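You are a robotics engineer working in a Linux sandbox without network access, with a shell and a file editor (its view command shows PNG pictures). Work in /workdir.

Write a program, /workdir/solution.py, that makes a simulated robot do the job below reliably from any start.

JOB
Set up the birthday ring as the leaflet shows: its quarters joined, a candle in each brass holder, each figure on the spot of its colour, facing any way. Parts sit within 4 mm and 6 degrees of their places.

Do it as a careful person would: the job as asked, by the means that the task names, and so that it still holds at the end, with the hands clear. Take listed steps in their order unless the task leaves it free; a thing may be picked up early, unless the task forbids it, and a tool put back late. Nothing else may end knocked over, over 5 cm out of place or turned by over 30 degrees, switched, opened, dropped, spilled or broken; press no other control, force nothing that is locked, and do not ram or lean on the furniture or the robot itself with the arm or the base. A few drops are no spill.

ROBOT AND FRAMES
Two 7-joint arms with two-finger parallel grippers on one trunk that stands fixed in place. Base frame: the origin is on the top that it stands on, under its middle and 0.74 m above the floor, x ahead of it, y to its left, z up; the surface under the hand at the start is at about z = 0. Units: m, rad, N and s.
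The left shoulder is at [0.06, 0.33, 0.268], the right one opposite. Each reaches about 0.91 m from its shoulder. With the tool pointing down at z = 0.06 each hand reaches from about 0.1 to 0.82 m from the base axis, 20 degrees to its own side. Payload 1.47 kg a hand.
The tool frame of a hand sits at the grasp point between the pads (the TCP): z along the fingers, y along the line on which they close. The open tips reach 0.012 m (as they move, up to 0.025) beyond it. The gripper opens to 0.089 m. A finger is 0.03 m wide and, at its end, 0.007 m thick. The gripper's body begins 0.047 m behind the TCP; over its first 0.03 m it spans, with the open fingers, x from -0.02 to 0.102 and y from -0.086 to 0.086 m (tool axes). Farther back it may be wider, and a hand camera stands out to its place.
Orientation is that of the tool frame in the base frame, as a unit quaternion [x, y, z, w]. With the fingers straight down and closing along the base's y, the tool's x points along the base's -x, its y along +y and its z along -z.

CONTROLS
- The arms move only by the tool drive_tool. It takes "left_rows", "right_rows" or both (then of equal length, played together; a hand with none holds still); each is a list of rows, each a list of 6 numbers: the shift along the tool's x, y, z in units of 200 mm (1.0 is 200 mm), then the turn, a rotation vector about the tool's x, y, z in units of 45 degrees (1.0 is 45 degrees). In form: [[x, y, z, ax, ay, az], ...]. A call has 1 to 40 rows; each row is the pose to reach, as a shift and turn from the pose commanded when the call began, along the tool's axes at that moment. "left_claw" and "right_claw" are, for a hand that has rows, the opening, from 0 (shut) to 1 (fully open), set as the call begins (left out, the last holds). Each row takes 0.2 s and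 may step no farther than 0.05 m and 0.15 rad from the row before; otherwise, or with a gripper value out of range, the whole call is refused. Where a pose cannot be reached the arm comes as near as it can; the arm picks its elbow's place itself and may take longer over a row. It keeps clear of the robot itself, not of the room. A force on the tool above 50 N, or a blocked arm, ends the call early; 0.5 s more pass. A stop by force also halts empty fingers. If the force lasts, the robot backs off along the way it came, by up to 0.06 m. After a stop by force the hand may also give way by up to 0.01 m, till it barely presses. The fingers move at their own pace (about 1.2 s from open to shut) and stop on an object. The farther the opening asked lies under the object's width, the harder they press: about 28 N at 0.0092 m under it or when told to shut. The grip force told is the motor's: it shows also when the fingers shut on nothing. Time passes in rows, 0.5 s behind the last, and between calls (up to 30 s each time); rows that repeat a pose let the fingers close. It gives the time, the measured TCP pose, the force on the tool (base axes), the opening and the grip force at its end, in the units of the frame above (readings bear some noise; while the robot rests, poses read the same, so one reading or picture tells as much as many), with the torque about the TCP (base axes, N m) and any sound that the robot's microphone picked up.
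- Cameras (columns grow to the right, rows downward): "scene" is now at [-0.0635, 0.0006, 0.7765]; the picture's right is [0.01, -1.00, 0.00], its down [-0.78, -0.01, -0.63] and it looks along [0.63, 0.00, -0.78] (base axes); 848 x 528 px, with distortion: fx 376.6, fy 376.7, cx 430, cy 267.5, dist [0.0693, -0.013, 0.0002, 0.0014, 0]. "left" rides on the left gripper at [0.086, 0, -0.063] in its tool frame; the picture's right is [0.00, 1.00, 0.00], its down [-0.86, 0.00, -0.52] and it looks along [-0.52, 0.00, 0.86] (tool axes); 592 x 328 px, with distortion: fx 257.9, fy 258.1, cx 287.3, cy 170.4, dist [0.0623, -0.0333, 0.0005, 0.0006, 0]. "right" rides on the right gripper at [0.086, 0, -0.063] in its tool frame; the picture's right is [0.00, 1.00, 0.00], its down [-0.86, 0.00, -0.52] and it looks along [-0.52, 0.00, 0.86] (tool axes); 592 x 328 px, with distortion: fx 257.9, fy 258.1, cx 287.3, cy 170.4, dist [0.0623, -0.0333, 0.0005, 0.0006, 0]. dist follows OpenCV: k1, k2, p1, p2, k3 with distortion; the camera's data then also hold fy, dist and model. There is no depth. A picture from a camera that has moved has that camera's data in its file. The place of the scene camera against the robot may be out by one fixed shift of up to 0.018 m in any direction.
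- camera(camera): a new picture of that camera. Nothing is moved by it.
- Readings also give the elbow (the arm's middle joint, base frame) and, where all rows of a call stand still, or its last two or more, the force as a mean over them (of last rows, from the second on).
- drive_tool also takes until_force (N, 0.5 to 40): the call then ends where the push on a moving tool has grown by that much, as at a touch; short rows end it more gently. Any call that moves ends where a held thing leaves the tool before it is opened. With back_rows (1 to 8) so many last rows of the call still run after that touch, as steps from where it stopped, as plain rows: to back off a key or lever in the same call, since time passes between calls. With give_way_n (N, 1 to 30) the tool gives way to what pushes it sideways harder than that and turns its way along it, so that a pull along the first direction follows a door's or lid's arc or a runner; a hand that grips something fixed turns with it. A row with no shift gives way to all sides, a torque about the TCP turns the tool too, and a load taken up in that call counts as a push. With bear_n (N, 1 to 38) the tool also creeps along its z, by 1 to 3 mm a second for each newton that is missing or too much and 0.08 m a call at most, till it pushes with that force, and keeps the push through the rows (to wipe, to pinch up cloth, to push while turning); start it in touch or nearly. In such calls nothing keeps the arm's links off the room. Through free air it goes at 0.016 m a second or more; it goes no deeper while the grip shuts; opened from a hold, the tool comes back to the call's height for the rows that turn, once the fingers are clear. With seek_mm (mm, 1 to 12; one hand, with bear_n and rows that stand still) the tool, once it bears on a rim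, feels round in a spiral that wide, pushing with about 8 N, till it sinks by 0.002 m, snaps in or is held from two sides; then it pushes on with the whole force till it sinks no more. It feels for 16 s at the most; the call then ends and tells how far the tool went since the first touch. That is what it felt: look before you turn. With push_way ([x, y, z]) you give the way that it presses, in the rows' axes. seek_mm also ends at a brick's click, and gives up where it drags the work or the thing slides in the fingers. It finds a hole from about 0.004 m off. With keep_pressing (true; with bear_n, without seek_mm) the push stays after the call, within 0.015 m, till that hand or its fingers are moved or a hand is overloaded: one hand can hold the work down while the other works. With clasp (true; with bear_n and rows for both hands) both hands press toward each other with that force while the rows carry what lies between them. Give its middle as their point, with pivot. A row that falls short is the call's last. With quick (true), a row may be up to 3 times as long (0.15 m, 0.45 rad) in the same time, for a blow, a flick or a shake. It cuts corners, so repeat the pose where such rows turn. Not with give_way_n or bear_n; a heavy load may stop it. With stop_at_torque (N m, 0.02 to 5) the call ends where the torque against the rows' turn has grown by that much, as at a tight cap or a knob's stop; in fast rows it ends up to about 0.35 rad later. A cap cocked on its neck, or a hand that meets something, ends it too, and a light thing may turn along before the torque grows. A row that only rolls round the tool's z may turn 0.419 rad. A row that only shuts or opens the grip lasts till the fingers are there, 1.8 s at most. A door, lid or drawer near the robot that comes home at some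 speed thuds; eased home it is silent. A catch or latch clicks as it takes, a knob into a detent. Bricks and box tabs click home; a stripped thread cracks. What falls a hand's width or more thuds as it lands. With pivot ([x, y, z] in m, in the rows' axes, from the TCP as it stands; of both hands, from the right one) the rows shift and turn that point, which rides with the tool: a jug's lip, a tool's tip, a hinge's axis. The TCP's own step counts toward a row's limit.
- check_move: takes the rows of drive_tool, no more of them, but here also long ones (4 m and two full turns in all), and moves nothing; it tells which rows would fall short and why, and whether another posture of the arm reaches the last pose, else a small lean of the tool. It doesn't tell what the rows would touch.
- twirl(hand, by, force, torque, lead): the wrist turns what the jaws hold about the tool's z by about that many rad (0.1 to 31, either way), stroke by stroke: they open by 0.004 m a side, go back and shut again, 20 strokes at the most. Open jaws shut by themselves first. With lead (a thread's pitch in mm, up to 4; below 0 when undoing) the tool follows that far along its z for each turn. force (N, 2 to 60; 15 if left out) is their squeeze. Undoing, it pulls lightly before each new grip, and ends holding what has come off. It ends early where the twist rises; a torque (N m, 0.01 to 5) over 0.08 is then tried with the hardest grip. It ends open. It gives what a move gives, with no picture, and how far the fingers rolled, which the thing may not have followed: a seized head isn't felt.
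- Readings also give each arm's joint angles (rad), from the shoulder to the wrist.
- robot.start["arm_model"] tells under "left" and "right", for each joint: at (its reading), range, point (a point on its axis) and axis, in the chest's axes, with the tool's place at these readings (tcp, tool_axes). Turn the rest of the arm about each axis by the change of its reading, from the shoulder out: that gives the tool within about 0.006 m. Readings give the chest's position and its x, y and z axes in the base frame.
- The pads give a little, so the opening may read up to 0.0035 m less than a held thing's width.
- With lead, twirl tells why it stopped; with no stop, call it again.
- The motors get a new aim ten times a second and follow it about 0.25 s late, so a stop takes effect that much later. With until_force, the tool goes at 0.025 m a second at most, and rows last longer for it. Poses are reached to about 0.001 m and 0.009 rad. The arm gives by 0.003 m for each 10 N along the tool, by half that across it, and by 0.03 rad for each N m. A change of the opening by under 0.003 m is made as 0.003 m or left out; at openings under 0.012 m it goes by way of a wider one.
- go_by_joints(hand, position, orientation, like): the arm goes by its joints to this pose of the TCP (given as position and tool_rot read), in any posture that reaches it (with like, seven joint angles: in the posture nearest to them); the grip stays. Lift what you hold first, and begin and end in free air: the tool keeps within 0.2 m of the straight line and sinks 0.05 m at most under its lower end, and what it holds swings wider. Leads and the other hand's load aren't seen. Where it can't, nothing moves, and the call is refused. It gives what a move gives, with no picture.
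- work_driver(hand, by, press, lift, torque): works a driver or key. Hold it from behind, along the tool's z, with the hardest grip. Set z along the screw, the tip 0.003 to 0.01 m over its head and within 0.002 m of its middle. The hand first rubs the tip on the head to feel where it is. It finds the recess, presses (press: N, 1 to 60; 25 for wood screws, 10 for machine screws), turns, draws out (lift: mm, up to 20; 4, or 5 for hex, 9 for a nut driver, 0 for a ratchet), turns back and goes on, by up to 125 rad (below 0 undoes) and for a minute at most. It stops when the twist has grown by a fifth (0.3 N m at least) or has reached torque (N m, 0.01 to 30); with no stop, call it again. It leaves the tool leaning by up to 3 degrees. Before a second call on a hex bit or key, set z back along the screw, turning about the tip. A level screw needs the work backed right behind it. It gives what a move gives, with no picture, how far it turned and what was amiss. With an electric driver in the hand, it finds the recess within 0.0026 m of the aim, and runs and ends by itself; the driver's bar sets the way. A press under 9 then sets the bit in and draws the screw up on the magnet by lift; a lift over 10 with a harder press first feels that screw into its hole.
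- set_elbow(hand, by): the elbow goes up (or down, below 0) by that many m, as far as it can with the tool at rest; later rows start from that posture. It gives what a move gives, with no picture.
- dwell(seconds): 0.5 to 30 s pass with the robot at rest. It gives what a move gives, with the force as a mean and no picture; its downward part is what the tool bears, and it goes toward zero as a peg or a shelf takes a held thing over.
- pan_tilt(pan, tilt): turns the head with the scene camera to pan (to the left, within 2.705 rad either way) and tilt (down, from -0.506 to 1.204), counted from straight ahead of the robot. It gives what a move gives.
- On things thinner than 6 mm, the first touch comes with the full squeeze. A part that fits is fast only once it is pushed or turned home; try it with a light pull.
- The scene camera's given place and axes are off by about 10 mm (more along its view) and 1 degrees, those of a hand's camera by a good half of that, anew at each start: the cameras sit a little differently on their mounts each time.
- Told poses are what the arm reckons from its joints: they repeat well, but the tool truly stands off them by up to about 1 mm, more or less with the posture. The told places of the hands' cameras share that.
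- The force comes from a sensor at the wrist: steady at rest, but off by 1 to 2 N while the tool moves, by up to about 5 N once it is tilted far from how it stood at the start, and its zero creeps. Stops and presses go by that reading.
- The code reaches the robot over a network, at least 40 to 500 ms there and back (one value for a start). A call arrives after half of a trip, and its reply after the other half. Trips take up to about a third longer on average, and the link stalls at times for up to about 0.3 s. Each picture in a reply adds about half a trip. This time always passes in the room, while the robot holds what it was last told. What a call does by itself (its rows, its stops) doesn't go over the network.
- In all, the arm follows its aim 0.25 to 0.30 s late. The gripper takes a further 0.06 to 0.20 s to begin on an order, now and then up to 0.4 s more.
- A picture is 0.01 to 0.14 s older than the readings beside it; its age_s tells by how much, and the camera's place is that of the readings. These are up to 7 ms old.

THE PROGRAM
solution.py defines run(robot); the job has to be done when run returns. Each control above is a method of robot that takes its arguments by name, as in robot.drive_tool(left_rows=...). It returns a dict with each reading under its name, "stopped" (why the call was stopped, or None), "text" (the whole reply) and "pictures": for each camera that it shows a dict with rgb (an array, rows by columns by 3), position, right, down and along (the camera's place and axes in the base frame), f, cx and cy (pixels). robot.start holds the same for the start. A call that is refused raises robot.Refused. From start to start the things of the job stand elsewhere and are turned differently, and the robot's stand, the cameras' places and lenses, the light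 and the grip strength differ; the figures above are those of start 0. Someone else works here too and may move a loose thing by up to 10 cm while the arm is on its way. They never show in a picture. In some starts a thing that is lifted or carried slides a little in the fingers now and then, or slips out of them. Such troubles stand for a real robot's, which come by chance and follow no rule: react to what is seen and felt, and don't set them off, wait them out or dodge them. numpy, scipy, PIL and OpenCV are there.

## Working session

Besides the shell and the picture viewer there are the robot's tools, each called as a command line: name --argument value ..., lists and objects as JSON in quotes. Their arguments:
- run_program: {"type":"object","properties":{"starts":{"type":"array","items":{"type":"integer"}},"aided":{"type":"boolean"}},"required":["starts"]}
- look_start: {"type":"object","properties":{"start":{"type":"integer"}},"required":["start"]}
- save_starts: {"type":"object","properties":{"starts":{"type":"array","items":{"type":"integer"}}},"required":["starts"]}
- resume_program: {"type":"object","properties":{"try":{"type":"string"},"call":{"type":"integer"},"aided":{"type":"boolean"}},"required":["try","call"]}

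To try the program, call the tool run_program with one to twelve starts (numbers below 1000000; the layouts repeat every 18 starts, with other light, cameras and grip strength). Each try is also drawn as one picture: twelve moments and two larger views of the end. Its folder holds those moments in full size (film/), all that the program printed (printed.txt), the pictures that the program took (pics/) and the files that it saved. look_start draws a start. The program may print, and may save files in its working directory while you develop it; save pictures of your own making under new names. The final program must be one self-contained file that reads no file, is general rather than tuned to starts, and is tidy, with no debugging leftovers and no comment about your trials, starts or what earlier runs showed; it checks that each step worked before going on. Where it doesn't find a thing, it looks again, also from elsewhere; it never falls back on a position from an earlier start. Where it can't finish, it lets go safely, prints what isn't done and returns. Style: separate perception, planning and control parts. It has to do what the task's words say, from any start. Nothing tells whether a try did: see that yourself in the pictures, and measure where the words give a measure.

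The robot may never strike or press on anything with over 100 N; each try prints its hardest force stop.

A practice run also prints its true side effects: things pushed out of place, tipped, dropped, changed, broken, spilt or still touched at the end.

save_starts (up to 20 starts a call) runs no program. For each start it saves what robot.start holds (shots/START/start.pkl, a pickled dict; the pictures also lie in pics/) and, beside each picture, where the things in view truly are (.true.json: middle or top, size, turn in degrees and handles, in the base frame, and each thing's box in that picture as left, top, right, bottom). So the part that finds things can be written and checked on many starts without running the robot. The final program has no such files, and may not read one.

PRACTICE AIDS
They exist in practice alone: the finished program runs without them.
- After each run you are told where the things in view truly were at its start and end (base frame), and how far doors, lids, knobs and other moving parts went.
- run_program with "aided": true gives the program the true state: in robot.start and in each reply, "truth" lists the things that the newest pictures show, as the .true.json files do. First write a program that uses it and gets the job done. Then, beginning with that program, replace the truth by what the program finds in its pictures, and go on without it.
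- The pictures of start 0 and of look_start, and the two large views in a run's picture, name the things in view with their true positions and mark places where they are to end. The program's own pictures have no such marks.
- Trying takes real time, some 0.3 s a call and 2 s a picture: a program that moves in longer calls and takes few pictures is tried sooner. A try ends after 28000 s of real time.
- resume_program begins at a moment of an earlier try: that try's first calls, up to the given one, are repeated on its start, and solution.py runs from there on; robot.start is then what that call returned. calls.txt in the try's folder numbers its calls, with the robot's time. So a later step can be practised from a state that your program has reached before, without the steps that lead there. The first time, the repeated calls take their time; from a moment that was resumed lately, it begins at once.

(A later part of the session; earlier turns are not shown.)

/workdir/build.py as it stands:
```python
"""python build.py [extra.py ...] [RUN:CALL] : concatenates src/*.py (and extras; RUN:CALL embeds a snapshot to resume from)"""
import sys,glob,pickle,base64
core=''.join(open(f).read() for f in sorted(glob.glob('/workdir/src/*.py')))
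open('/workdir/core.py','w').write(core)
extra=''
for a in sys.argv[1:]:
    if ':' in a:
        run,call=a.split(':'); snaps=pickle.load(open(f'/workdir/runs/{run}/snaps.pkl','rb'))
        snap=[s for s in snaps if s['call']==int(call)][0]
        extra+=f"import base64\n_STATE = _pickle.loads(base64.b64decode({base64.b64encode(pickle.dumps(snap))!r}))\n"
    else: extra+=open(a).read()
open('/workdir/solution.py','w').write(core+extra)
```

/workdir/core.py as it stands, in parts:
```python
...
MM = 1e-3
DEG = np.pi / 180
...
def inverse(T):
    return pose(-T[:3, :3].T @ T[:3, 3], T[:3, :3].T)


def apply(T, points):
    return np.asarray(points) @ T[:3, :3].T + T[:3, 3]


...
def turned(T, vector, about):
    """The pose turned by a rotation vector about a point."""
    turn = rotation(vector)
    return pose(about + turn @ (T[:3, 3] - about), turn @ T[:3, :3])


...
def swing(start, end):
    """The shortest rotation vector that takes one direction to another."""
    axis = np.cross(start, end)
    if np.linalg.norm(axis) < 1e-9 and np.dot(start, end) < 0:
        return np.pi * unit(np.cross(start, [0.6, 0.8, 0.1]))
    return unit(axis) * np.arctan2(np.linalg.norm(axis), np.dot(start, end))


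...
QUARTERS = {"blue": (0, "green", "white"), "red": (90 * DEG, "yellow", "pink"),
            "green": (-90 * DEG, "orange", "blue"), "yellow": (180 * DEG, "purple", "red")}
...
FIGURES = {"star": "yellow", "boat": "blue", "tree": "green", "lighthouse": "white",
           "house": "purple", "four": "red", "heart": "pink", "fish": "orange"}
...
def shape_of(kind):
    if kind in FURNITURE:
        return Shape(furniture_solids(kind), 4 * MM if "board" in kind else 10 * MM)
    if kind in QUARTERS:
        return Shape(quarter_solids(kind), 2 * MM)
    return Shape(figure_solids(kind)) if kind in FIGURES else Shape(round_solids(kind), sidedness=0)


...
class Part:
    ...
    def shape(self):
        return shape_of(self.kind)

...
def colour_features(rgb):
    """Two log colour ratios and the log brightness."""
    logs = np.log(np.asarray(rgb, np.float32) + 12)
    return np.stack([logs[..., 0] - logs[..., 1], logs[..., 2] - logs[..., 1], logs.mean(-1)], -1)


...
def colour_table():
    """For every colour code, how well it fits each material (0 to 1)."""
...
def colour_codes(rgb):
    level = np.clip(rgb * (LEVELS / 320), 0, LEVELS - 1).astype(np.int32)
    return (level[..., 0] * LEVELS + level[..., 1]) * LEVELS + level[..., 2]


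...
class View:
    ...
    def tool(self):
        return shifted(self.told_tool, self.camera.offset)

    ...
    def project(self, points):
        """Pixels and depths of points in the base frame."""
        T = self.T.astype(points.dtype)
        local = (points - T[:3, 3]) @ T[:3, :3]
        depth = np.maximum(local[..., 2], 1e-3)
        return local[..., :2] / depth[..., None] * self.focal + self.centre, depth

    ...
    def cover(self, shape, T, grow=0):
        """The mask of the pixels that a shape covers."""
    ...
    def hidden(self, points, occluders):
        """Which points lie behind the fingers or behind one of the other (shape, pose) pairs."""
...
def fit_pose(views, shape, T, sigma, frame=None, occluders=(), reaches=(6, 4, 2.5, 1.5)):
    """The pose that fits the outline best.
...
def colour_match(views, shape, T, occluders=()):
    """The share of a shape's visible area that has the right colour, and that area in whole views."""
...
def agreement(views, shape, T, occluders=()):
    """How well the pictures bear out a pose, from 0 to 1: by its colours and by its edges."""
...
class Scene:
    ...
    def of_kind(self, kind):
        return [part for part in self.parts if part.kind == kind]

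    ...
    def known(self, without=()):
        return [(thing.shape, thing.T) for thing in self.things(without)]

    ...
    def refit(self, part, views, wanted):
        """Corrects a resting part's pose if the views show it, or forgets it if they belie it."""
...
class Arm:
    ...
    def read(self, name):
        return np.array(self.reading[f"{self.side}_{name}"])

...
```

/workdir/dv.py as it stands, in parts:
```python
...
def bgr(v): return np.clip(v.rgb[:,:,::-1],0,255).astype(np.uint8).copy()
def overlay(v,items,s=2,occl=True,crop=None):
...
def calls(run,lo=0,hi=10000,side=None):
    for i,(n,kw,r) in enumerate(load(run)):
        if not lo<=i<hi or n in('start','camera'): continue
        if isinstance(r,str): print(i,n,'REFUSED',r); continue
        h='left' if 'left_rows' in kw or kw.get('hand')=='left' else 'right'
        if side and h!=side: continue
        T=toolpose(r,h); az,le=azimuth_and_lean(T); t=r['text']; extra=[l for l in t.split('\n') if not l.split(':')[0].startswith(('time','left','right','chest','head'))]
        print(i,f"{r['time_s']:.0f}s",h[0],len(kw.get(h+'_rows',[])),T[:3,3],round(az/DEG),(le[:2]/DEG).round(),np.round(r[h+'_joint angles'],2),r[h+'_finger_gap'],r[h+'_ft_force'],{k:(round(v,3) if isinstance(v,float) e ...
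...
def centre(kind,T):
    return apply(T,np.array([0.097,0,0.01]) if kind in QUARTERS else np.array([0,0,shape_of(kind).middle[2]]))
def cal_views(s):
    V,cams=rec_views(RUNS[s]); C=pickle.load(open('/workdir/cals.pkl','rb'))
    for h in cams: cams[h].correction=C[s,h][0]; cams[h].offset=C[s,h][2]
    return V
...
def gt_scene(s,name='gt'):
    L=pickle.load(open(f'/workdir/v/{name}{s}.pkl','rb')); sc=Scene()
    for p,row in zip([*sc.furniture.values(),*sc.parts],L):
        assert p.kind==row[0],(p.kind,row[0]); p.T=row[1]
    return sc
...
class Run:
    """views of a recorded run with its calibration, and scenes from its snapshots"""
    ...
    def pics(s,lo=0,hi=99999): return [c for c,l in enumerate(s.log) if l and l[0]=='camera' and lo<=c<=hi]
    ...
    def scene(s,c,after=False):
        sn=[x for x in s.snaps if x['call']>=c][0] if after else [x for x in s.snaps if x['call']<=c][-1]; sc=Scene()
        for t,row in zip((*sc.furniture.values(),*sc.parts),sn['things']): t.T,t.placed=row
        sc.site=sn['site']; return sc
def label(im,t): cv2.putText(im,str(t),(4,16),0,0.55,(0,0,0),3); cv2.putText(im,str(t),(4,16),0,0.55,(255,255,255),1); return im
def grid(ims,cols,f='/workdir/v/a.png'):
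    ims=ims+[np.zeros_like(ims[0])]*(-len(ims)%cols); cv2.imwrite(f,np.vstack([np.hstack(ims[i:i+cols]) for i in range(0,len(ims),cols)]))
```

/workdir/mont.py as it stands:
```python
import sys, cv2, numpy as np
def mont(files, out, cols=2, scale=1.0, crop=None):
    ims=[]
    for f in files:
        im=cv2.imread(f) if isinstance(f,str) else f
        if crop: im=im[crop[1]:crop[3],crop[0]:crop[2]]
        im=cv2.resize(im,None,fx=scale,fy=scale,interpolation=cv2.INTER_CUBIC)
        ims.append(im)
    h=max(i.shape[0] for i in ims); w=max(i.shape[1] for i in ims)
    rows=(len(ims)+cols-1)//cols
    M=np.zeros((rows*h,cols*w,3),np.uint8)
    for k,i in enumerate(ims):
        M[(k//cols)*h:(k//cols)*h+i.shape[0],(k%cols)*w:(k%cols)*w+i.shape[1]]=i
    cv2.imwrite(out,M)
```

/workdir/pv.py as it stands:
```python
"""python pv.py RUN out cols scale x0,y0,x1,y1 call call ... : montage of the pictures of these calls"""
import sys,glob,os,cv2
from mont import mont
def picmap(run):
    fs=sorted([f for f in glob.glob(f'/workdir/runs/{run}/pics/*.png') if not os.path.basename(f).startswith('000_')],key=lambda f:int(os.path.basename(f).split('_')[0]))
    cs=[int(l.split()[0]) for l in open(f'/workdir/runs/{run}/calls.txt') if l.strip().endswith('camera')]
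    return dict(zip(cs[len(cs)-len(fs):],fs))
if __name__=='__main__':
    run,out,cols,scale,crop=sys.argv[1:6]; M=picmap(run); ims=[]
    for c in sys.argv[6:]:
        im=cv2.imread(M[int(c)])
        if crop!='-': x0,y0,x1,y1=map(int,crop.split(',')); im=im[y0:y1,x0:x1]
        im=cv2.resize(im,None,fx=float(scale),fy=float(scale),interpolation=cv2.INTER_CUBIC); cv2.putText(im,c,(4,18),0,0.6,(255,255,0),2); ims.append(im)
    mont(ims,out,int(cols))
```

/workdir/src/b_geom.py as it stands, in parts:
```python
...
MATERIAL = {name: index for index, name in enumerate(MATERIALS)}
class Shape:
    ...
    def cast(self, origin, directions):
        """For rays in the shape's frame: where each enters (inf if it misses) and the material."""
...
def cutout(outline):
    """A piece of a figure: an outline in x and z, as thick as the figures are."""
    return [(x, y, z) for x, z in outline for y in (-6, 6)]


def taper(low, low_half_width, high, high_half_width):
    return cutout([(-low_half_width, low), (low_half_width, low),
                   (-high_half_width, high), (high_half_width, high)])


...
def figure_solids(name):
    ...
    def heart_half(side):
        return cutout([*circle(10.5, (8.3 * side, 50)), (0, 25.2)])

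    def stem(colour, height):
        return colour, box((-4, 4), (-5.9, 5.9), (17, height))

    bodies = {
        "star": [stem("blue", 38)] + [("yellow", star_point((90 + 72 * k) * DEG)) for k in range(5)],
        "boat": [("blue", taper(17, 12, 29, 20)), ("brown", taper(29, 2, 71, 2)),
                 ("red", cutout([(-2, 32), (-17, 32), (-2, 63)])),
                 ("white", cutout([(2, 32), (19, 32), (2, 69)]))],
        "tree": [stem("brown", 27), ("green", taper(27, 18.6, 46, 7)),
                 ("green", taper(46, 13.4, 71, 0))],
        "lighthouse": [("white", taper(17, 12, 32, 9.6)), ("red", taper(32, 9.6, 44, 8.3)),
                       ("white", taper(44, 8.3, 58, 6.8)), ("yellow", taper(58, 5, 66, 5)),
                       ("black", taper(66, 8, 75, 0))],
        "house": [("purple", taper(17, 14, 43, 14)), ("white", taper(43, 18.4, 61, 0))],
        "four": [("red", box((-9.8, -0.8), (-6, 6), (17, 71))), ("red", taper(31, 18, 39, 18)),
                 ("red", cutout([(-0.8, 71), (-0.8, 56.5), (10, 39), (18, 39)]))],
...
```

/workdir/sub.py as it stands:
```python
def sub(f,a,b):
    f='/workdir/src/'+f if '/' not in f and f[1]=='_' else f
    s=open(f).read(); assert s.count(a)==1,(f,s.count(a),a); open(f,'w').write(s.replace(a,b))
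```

View /workdir/v/a.png

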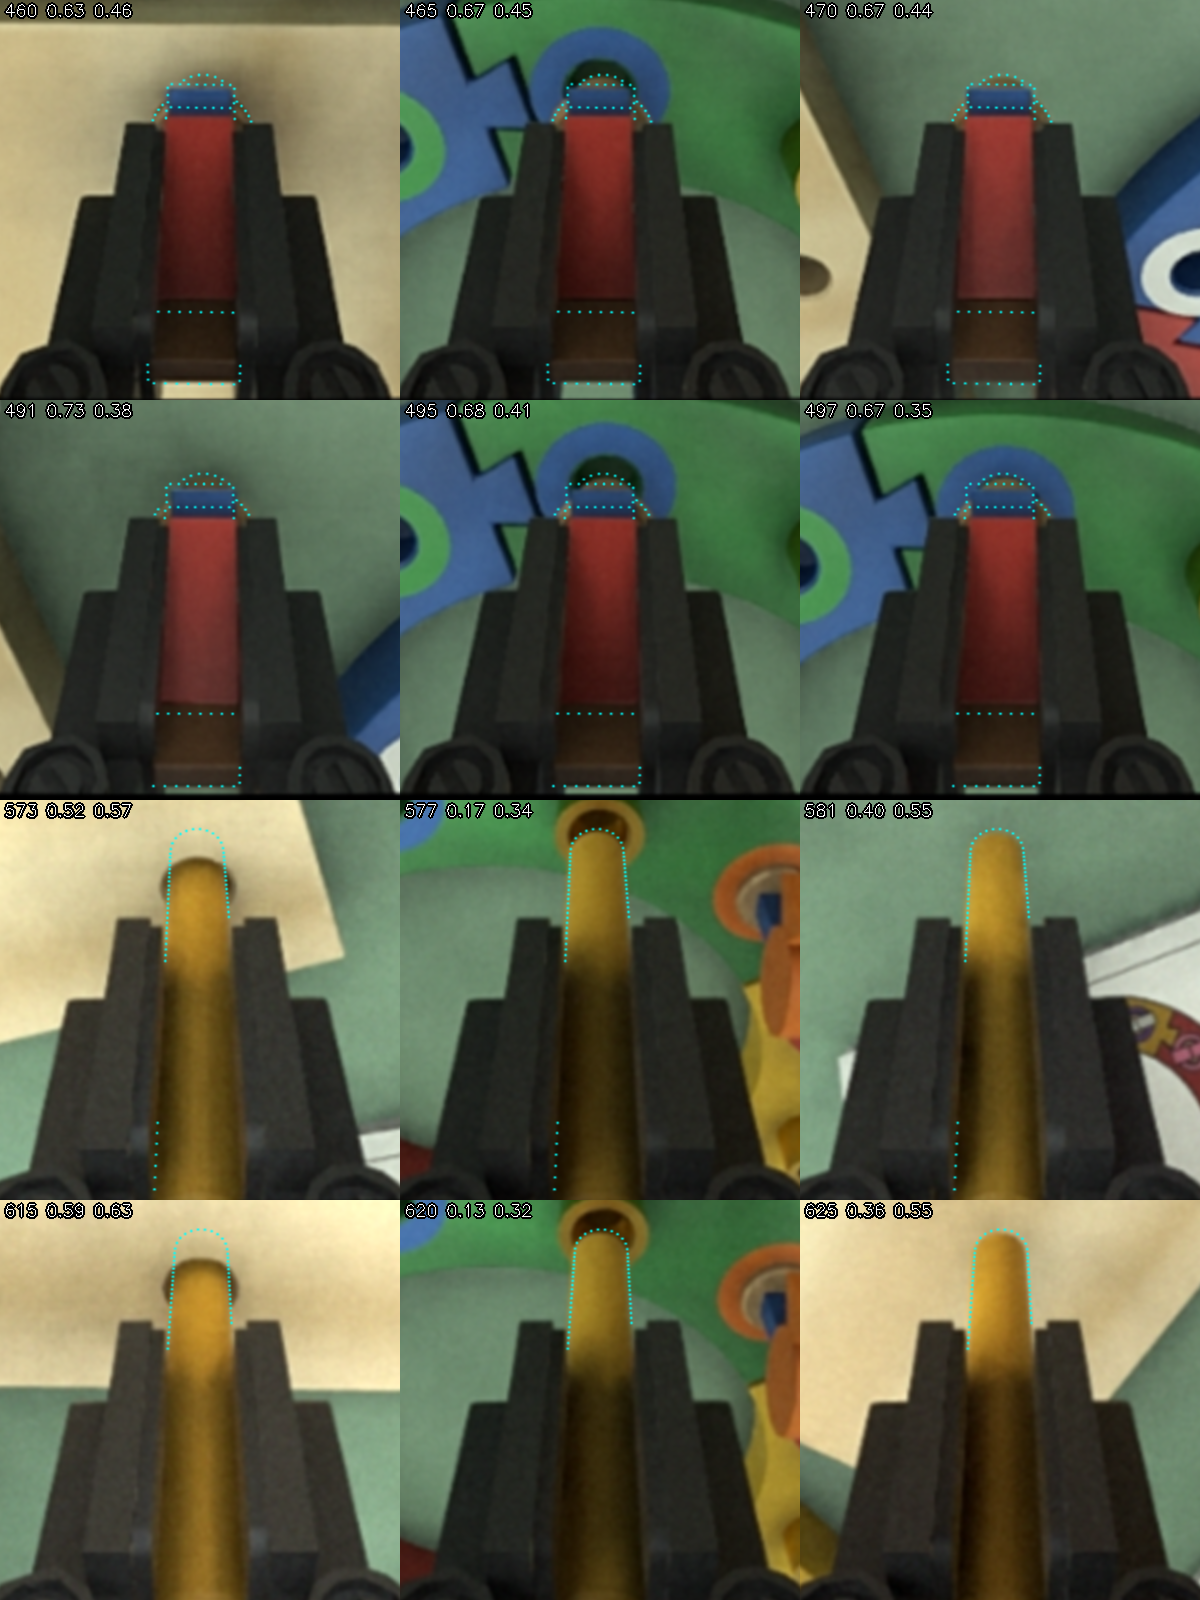

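```bash
cd /workdir && python - <<'E' | cut -c1-260
from dv import *
calls('011_start14',176,181); calls('011_start14',192,197); calls('011_start14',251,256);calls('011_start17',106,112)
R=Run('011_start14'); print(R.log[180][1], R.log[180][2]['text'][:900]); print(R.pics(173,260))
ims=[]
for run,cs in (('011_start14',R.pics(173,180)+R.pics(189,196)+R.pics(248,255)),('011_start17',Run('011_start17').pics(102,111))):
    R=Run(run)
    for c in cs: ims.append(label(cv2.resize(bgr(R[c])[:, 140:440],None,fx=1.3,fy=1.3),c))
grid(ims,4)
E
```

```text
176 366s l 3 [0.6757 0.3167 0.0513] 5 [ 1. -9.] [ 0.21  0.61 -0.2   1.78  0.15  0.59  0.03] 0.0307 [0.3, 0.2, 0.0] {'until_force': 4.0} 
177 367s l 3 [0.6768 0.3167 0.0475] 5 [ 1. -9.] [ 0.21  0.62 -0.2   1.78  0.16  0.59  0.03] 0.0307 [0.4, 0.1, -0.2] {'until_force': 4.0} 
178 368s l 1 [0.6768 0.3168 0.0473] 6 [  1. -10.] [ 0.2   0.62 -0.19  1.78  0.16  0.58  0.02] 0.0208 [0.4, 0.1, 0.2] {'left_claw': 0.0} 
180 372s l 3 [0.6764 0.3171 0.123 ] 6 [  1. -10.] [ 0.24  0.5  -0.25  1.75  0.15  0.75  0.03] 0.0 [0.4, 0.0, -0.1] {'until_force': 15} stopped in row 3 (left hand): the held thing left the tool; the commanded pose is now the measured one
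192 402s l 3 [0.6673 0.3197 0.0522] -52 [-8. -6.] [-0.15  0.61  0.15  1.76  0.09  0.68 -0.99] 0.0312 [-0.1, -0.3, 0.0] {'until_force': 4.0} 
193 402s l 2 [0.6676 0.3196 0.0488] -52 [-8. -6.] [-0.15  0.62  0.15  1.76  0.08  0.67 -0.99] 0.0312 [-0.3, 0.0, -0.2] {'until_force': 4.0} 
194 404s l 1 [0.6677 0.3198 0.0488] -52 [-8. -6.] [-0.15  0.62  0.15  1.76  0.08  0.67 -0.99] 0.0208 [0.2, 0.2, -0.1] {'left_claw': 0.0} 
196 406s l 3 [0.668  0.3216 0.1047] -52 [-8. -6.] [-0.16  0.52  0.15  1.73  0.09  0.78 -0.98] 0.0 [-0.2, 0.1, 0.1] {'until_force': 15} stopped in row 2 (left hand): the held thing left the tool; the commanded pose is now the measured one
251 512s l 3 [0.6815 0.3131 0.054 ] -19 [ 3. 10.] [ 0.04  0.86  0.02  1.24 -0.07  1.22 -0.26] 0.0312 [0.0, 0.4, 0.5] {'until_force': 4.0} 
252 513s l 3 [0.6814 0.3132 0.05  ] -19 [ 3. 10.] [ 0.04  0.87  0.02  1.25 -0.07  1.21 -0.26] 0.0312 [0.0, 0.5, 0.2] {'until_force': 4.0} 
253 515s l 1 [0.6814 0.313  0.0501] -19 [ 3. 10.] [ 0.04  0.87  0.02  1.25 -0.07  1.21 -0.26] 0.0195 [0.2, 0.1, 0.2] {'left_claw': 0.0} 
255 519s l 3 [0.6812 0.3127 0.1463] -19 [ 3. 10.] [ 0.04  0.77  0.02  1.14 -0.06  1.42 -0.27] 0.0195 [0.0, 0.4, -0.2] {'until_force': 15} 
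107 258s r 3 [ 0.6585 -0.1448  0.0372] -117 [-5.  1.] [ 0.56  0.82 -0.32  1.45  0.19  0.96  2.26] 0.0605 [0.0, 0.0, -0.1] {'until_force': 4.0} 
108 259s r 2 [ 0.6582 -0.1445  0.033 ] -117 [-5.  1.] [ 0.56  0.82 -0.32  1.45  0.19  0.96  2.26] 0.0605 [-0.1, 0.2, -0.1] {'until_force': 4.0} 
109 261s r 1 [ 0.6581 -0.1445  0.0331] -117 [-5.  1.] [ 0.56  0.82 -0.32  1.45  0.19  0.96  2.26] 0.0512 [0.2, 0.2, -0.2] {'right_claw': 0.0} 
111 264s r 3 [ 0.6589 -0.1453  0.0762] -117 [-5.  1.] [ 0.57  0.76 -0.34  1.43  0.18  1.03  2.26] 0.0328 [-0.6, 0.0, -0.5] {'until_force': 15} stopped in row 2 (right hand): the held thing left the tool; the commanded pose is now the measured one
{'until_force': 15, 'left_rows': [[0.020659825605073845, 1.7563678130355642e-05, -0.11820816933480162, 2.3918304568038294e-19, 0.0, -1.6132189322920476e-16], [0.05164956401268628, 4.3909195326652384e-05, -0.2955204233370039, -4.108371705369583e-19, -1.43847688
left_position: [0.6764, 0.3171, 0.123]
left_tool_rot: [0.995, 0.048, 0.085, -0.001]
left_ft_force: [0.4, 0.0, -0.1]
left_moment: [0.01, 0.06, 0.01]
left_finger_gap: 0.0
left_grip_force: 20.5
left_joint angles: [0.244, 0.496, -0.251, 1.749, 0.15, 0.747, 0.026]
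left_elbow: [0.2419, 0.2981, 0.5021]
right_position: [0.4973, -0.4213, 0.2986]
right_tool_rot: [1.0, -0.003, 0.002, -0.002]
right_ft_force: [-0.1, 0.2, 0.4]
right_moment: [-0.06, -0.02, 0.01]
right_finger_gap: 0.0605
right_grip_force: 0.0
right_joint angles: [0.009, -0.113, -0.206, 1.962, -0.019, 1.29, -0.183]
right_elbow: [0.0779, -0.3408, 0.5651]
left joints allow a turn about the tool's z of: [3.665, -3.491]
chest position: [-0.0001, 0.0001, 0.2681]
chest axes: [[1.0, 0.0, 0.0], [0.0, 1.0, 0.0], [0.0, 0.0, 1.0]]
head pan, tilt: [0.023, 0.904]
stopped in row 3 (left hand): the held thing left the tool; the commanded 
[173, 175, 179, 183, 185, 187, 189, 191, 195, 198, 200, 202, 205, 207, 209, 211, 213, 215, 218, 220, 222, 227, 229, 231, 233, 235, 237, 241, 243, 245, 248, 250, 254, 259]
```

View /workdir/v/a.png

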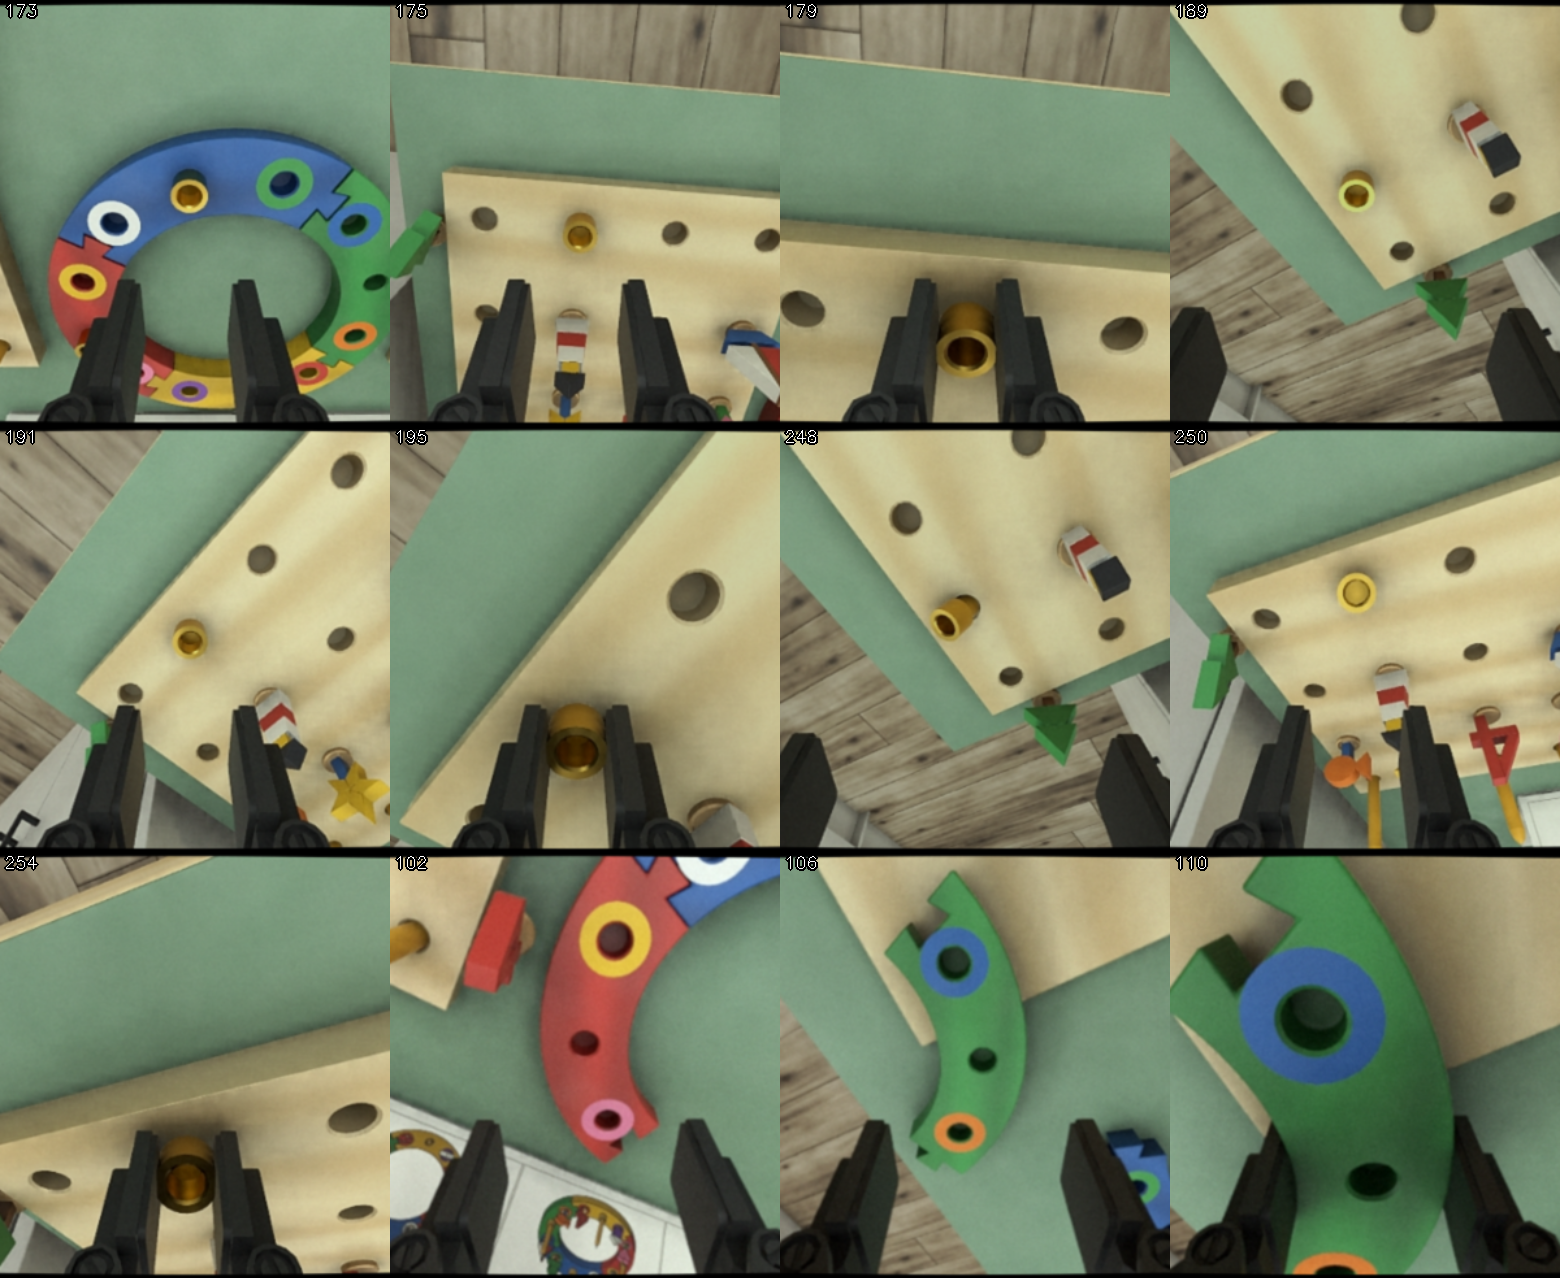

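```bash
cd /workdir && cat >> dv.py <<'E'
def episodes(run):
    """(R, scene, part, held pose from the look before the grip, held views)"""
    import re
    R=Run(run); L=open(f'/workdir/runs/{run}/printed.txt').read().split('\n'); M=[(int(m[1]),m[2]) for l in L if (m:=re.match(r'\[(\d+)\] MOVE (\w+)',l))]+[(99999,'')]
    H=[int(m[1]) for l in L if (m:=re.match(r'\[(\d+)\] +held',l))]
    for (a,kind),(b,_) in zip(M,M[1:]):
        cs=[c for c in H if a<c<=b]
        if not cs: continue
        sc=R.scene(a); v=R[cs[0]]; p=min(sc.of_kind(kind),key=lambda p:9 if p.T is None else np.linalg.norm(p.middle-v.tool[:3,3]))
        sc.refit(p,[R[R.pics(a+1,b)[0]]],True)
        if p.T is None: continue
        held=inverse(v.tool)@p.T
        if kind not in QUARTERS:
            held[1,3]=0
            if p.shape.sidedness and abs(held[1,1])>0.9: held=turned(held,swing(held[:3,1],np.array([0,np.sign(held[1,1]),0])),held[:3,3])
        yield R,sc,p,held,cs
E
cat > t8.py <<'E'
from dv import *
ims=[]
for run in sys.argv[1:]:
  for R,sc,p,held,cs in episodes(run):
    if p.kind not in FIGURES or len(cs)<2: continue
    v=R[cs[1]]; T=v.tool@held; im=overlay(v,[(p.shape,T)],3); u=v.project(apply(v.tool,(0,0,0.02)))[0]*3
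    ims.append(label(im[int(u[1])-130:int(u[1])+390,int(u[0])-95:int(u[0])+95].copy(),f'{cs[1]} {p.kind} {agreement([v],p.shape,T):.2f}'))
h=min(i.shape[0] for i in ims); grid([i[:h] for i in ims],9)
E
python t8.py 011_start14 011_start17
```

```text
(no output)
```

View /workdir/v/a.png

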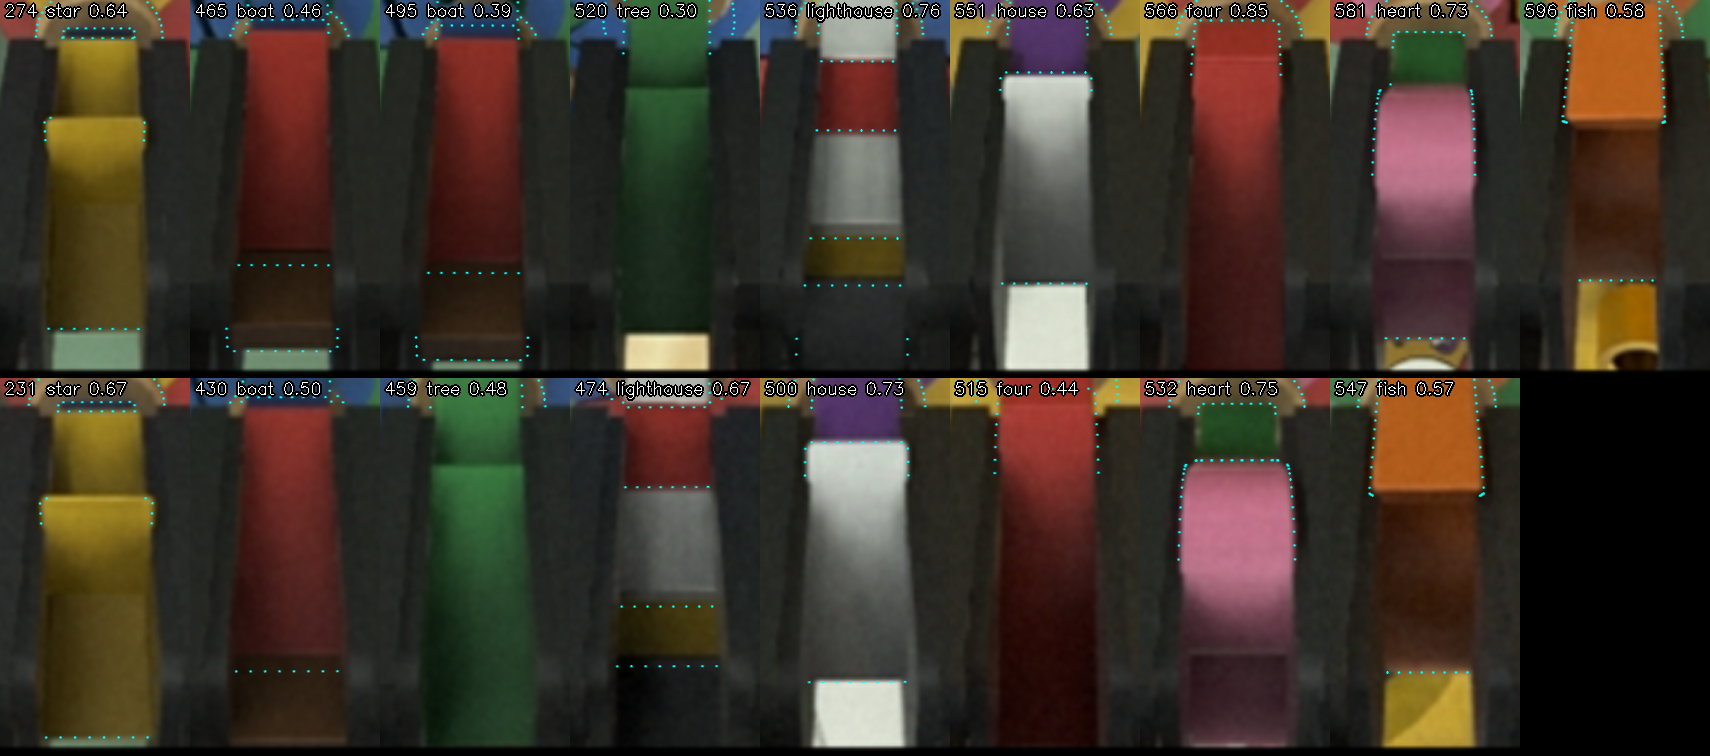

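```bash
cd /workdir && cat > t9.py <<'E'
from dv import *
import warnings; warnings.simplefilter('ignore')
res=0.125*MM; xs=np.arange(-26*MM,26*MM,res); zs=np.arange(80*MM,10*MM,-res); X,Z=np.meshgrid(xs,zs)
acc={k:[] for k in sys.argv[1:]}
def add(V,sc):
    for k in acc:
        p=sc.of_kind(k)[0]
        if p.T is None: continue
        for v in V:
            o=apply(inverse(p.T),v.T[:3,3])-p.shape.middle; d=np.linalg.norm(o); f=abs(o[1])/d
            if d>0.26 or f<0.55 or colour_match([v],p.shape,p.T,sc.known([p]))[1]<0.8: continue
            T=fit_pose([v],p.shape,p.T,(.5*MM,)*3+(.5*DEG,)*3,None,sc.known([p]),(2.5,1.5))
            P=apply(T,np.stack([X,np.full(X.shape,6*MM*np.sign(o[1])),Z],-1)); uv=v.project(P)[0].astype(np.float32)
            acc[k].append((f/d,cv2.remap(v.rgb,uv[...,0],uv[...,1],cv2.INTER_CUBIC)))
for s in range(18): add(cal_views(s),gt_scene(s,'scene'))
R=Run('011_start17'); add([R[c] for c in R.pics(441,449)],R.scene(449))
ims=[]
for k,A in acc.items():
    A.sort(key=lambda a:-a[0]); print(k,len(A),[round(a[0],1) for a in A[:8]])
    for im in (np.median([a[1] for a in A[:14]],0),A[0][1],A[1][1]):
        im=(im[:,:,::-1]*1.2).clip(0,255).astype(np.uint8).copy()
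        for c in shape_of(k).solid_corners[2:]:
            h=cv2.convexHull(np.int32(np.c_[(c[:,0]-xs[0])/res,(zs[0]-c[:,2])/res])); cv2.polylines(im,[h],True,(255,255,0),1)
        for z in range(10,81,10): cv2.putText(im,str(z),(0,int((zs[0]-z*MM)/res)+4),0,0.4,(0,0,0),1)
        ims.append(im)
grid(ims,3)
E
python t9.py boat tree
```

```text
boat 9 [np.float64(4.2), np.float64(4.2), np.float64(4.0), np.float64(3.9), np.float64(3.8), np.float64(3.6), np.float64(3.6), np.float64(3.6)]
tree 0 []Traceback (most recent call last):
  File "/workdir/t9.py", line 20, in <module>
    for im in (np.median([a[1] for a in A[:14]],0),A[0][1],A[1][1]):
                                                   ~^^^
IndexError: list index out of range
```

View /workdir/v/a.png

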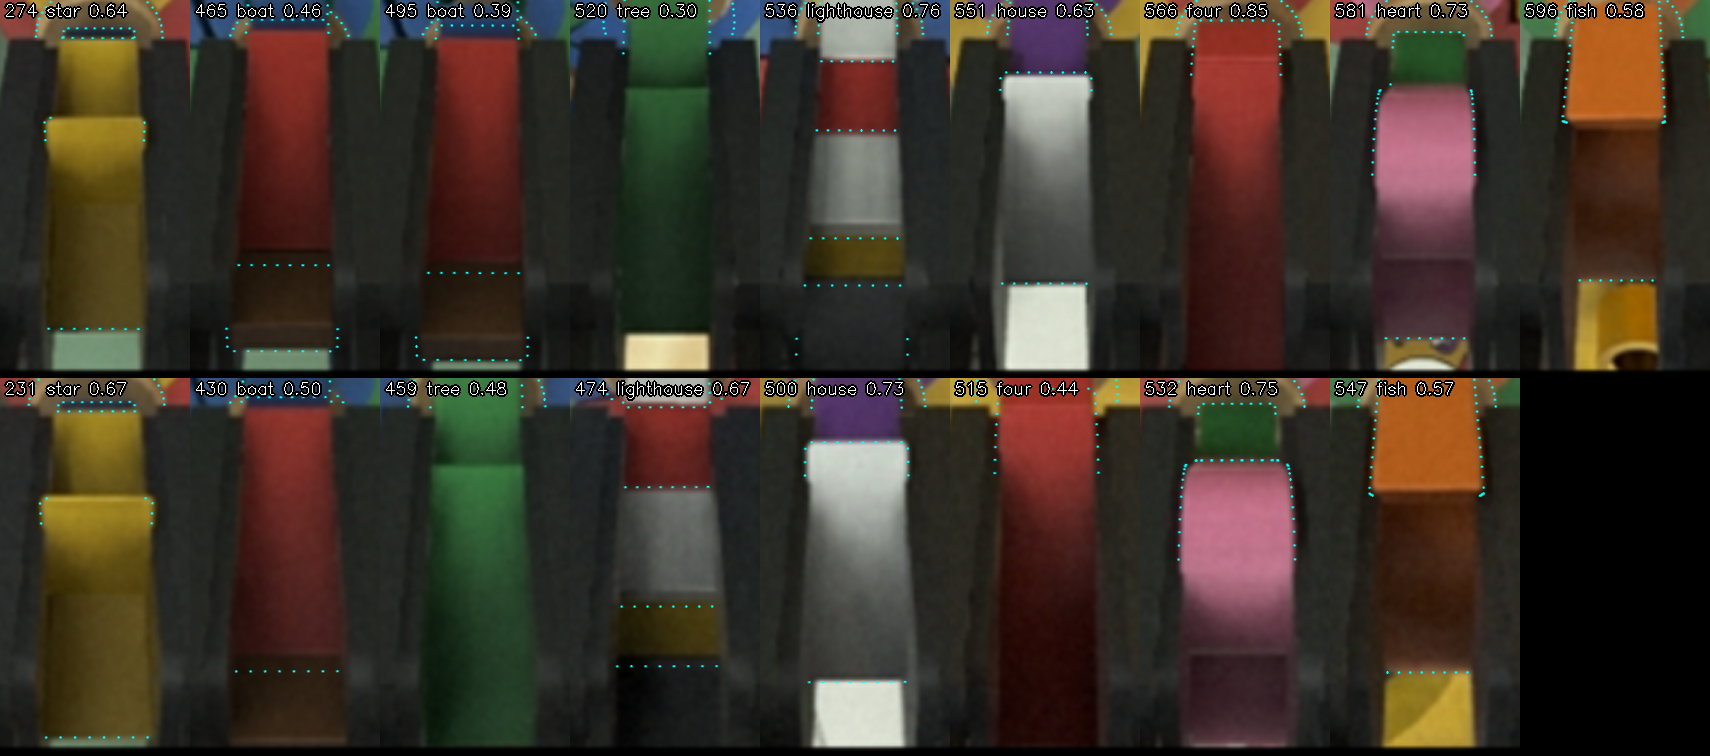

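```bash
cd /workdir && sed -i 's/d>0.26 or f<0.55/d>0.3 or f<0.45/; s/\[1\]<0.8/[1]<0.55/' t9.py && python t9.py boat tree
```

```text
boat 57 [np.float64(4.2), np.float64(4.2), np.float64(4.0), np.float64(3.9), np.float64(3.8), np.float64(3.6), np.float64(3.6), np.float64(3.6)]
tree 24 [np.float64(2.6), np.float64(2.4), np.float64(2.3), np.float64(2.3), np.float64(2.3), np.float64(2.2), np.float64(2.2), np.float64(2.2)]
```

View /workdir/v/a.png

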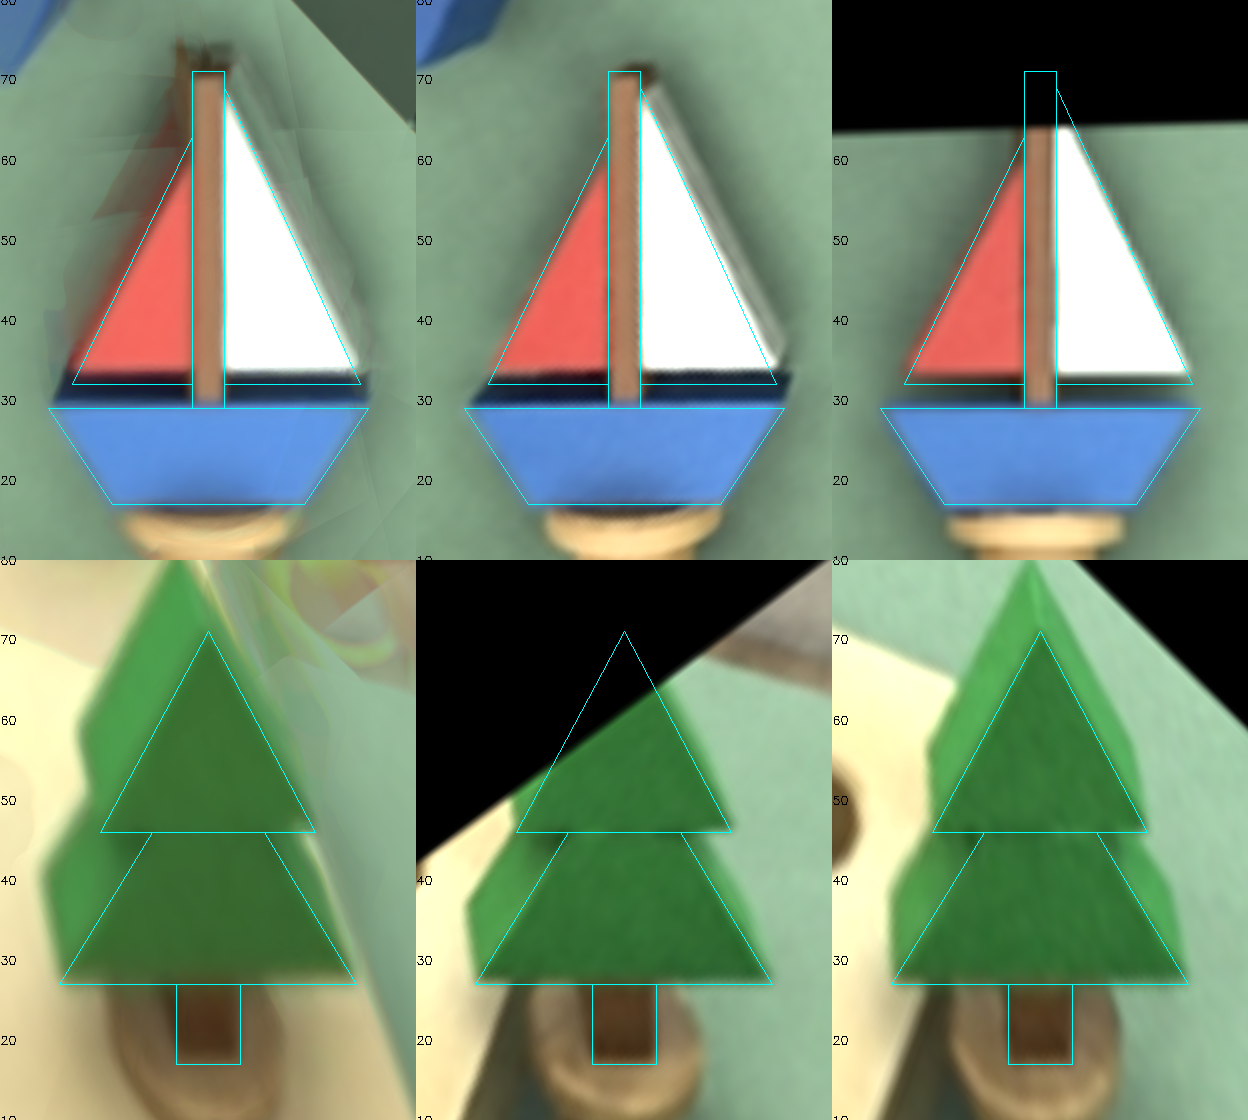

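```bash
cd /workdir && python - <<'E'
from sub import sub
sub('b_geom.py','''        "boat": [("blue", taper(17, 12, 29, 20)), ("brown", taper(29, 2, 71, 2)),
                 ("red", cutout([(-2, 32), (-17, 32), (-2, 63)])),
                 ("white", cutout([(2, 32), (19, 32), (2, 69)]))],''','''        "boat": [("blue", taper(17, 12, 29.4, 20)), ("brown", taper(29.4, 2, 71, 2)),
                 ("red", cutout([(-2, 33.2), (-16.6, 33.2), (-2, 61.8)])),
                 ("white", cutout([(2, 33.2), (19, 33.2), (2, 69)]))],''')
E
python build.py; cat > t10.py <<'E'
from dv import *
S={k:[] for k in ('side','rim','bore')}
def sample(v,p,sc,tag):
    o=sc.known([p]); sh=p.shape
    if np.linalg.norm(v.T[:3,3]-p.middle)>0.3 or colour_match([v],sh,p.T,o)[1]<0.45: return
    T=fit_pose([v],sh,p.T,(.2*MM,.2*MM,.1*MM,.1*DEG,.1*DEG,.1*DEG),None,o,(2.5,1.5))
    m=v.cover(sh,T,1)&v.valid; r,c=np.nonzero(m)
    d=np.c_[(c-v.centre[0])/v.focal[0],(r-v.centre[1])/v.focal[1],np.ones(len(r))]@v.T[:3,:3].T
    z,ma=sh.cast(apply(inverse(T),v.T[:3,3]),d@T[:3,:3]); ok=np.isfinite(z); P=v.T[:3,3]+d*np.where(ok,z,1)[:,None]; ok&=~v.hidden(P,o)
    L=apply(inverse(T),P); rad=np.linalg.norm(L[:,:2],axis=1); top=L[:,2]>28.9*MM
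    for k,sel in (('side',~top),('rim',top&(rad>7.1*MM)),('bore',top&(rad<=7.1*MM))):
        M=np.zeros(m.shape,np.uint8); M[r[sel&ok],c[sel&ok]]=1; M=cv2.erode(M,cv2.getStructuringElement(cv2.MORPH_CROSS,(3,3)))>0
        f=v.rgb[M]
        if len(f)>3: S[k].append((tag,f[np.random.default_rng(0).integers(len(f),size=30)]))
for s in range(18):
    V=cal_views(s); sc=gt_scene(s,'scene')
    for p in sc.of_kind('holder'):
        for v in V: sample(v,p,sc,'survey' if p.upright else 'lying')
for run in sys.argv[1:]:
    R=Run(run); seen={}
    for a,b in zip(R.snaps,R.snaps[1:]+[dict(call=99999)]):
        sc=R.scene(a['call'])
        for i,p in enumerate(sc.of_kind('holder')):
            if p.placed: seen[i]=p.T
            elif p.T is None and i in seen: p.T=seen[i]; p.placed=True
        if any(p.placed for p in sc.of_kind('candle')): break
        for p in sc.of_kind('holder'):
            if p.placed:
                q=min(sc.parts[:4],key=lambda q:np.linalg.norm(q.middle-p.middle))
                for c in R.pics(a['call'],b['call']): sample(R[c],p,sc,q.kind)
    for R,sc,p,held,cs in episodes(run):
        if p.kind=='holder':
            for c in cs: p.T=R[c].tool@held; sample(R[c],p,sc,'held')
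pickle.dump(S,open('v/brass.pkl','wb'))
for k,mat in (('side','brass'),('rim','brass'),('bore','bore')):
    for tag in ('survey','lying','red','green','blue','yellow','held'):
        X=[f for t,f in S[k] if t==tag]
        if X: X=np.concatenate(X); print(k,tag,len(X),round(colour_table()[colour_codes(X),MATERIAL[mat]].mean(),2),colour_features(X).mean(0),colour_features(X).std(0))
E
python t10.py 011_start14 011_start17
```

```text
side survey 5070 0.85 [ 0.1154 -0.7681  4.4335] [0.1412 0.184  0.1874]
side lying 510 0.82 [ 0.1335 -0.7837  4.767 ] [0.0578 0.1234 0.3477]
side red 2400 0.83 [ 0.9997 -0.9063  3.9323] [0.258  0.2076 0.2434]
side green 1860 0.94 [-0.4266 -1.2121  3.9441] [0.1342 0.2258 0.1889]
side blue 2310 0.73 [-0.2513 -0.1443  4.0139] [0.1202 0.2251 0.2127]
side yellow 2130 0.06 [ 0.3712 -1.7167  4.1452] [0.113  0.4279 0.1741]
side held 540 0.84 [ 0.148  -0.9079  3.9547] [0.3259 0.3136 0.2683]
rim survey 5190 0.95 [ 0.0908 -0.6417  5.1038] [0.0604 0.0826 0.1979]
rim lying 210 0.95 [-0.0522 -0.5705  4.4533] [0.0473 0.1152 0.0858]
rim red 2490 0.84 [ 0.1471 -0.678   5.0589] [0.0581 0.0914 0.198 ]
rim green 1890 0.94 [ 0.0827 -0.6874  4.977 ] [0.0762 0.1064 0.3085]
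rim blue 2400 0.91 [ 0.084  -0.5926  5.0336] [0.0625 0.1125 0.2426]
rim yellow 2130 0.78 [ 0.1451 -0.7018  5.0432] [0.1334 0.1416 0.2878]
rim held 540 0.9 [ 0.1722 -0.7193  4.4077] [0.0309 0.0889 0.4131]
bore survey 5190 0.75 [ 0.3478 -1.2698  4.1432] [0.1109 0.2797 0.3724]
bore lying 240 0.26 [ 0.1487 -0.8415  3.7819] [0.0844 0.1531 0.3722]
bore red 2490 0.69 [ 0.3886 -1.2012  4.0725] [0.1445 0.347  0.4854]
bore green 1890 0.77 [ 0.3976 -1.1934  3.9755] [0.1381 0.3223 0.4613]
bore blue 2400 0.75 [ 0.3836 -1.1883  3.9974] [0.1352 0.2801 0.4721]
bore yellow 2130 0.78 [ 0.3897 -1.269   4.0452] [0.1318 0.3688 0.3803]
bore held 540 0.83 [ 0.4574 -0.9335  3.4995] [0.1227 0.296  0.3512]
```

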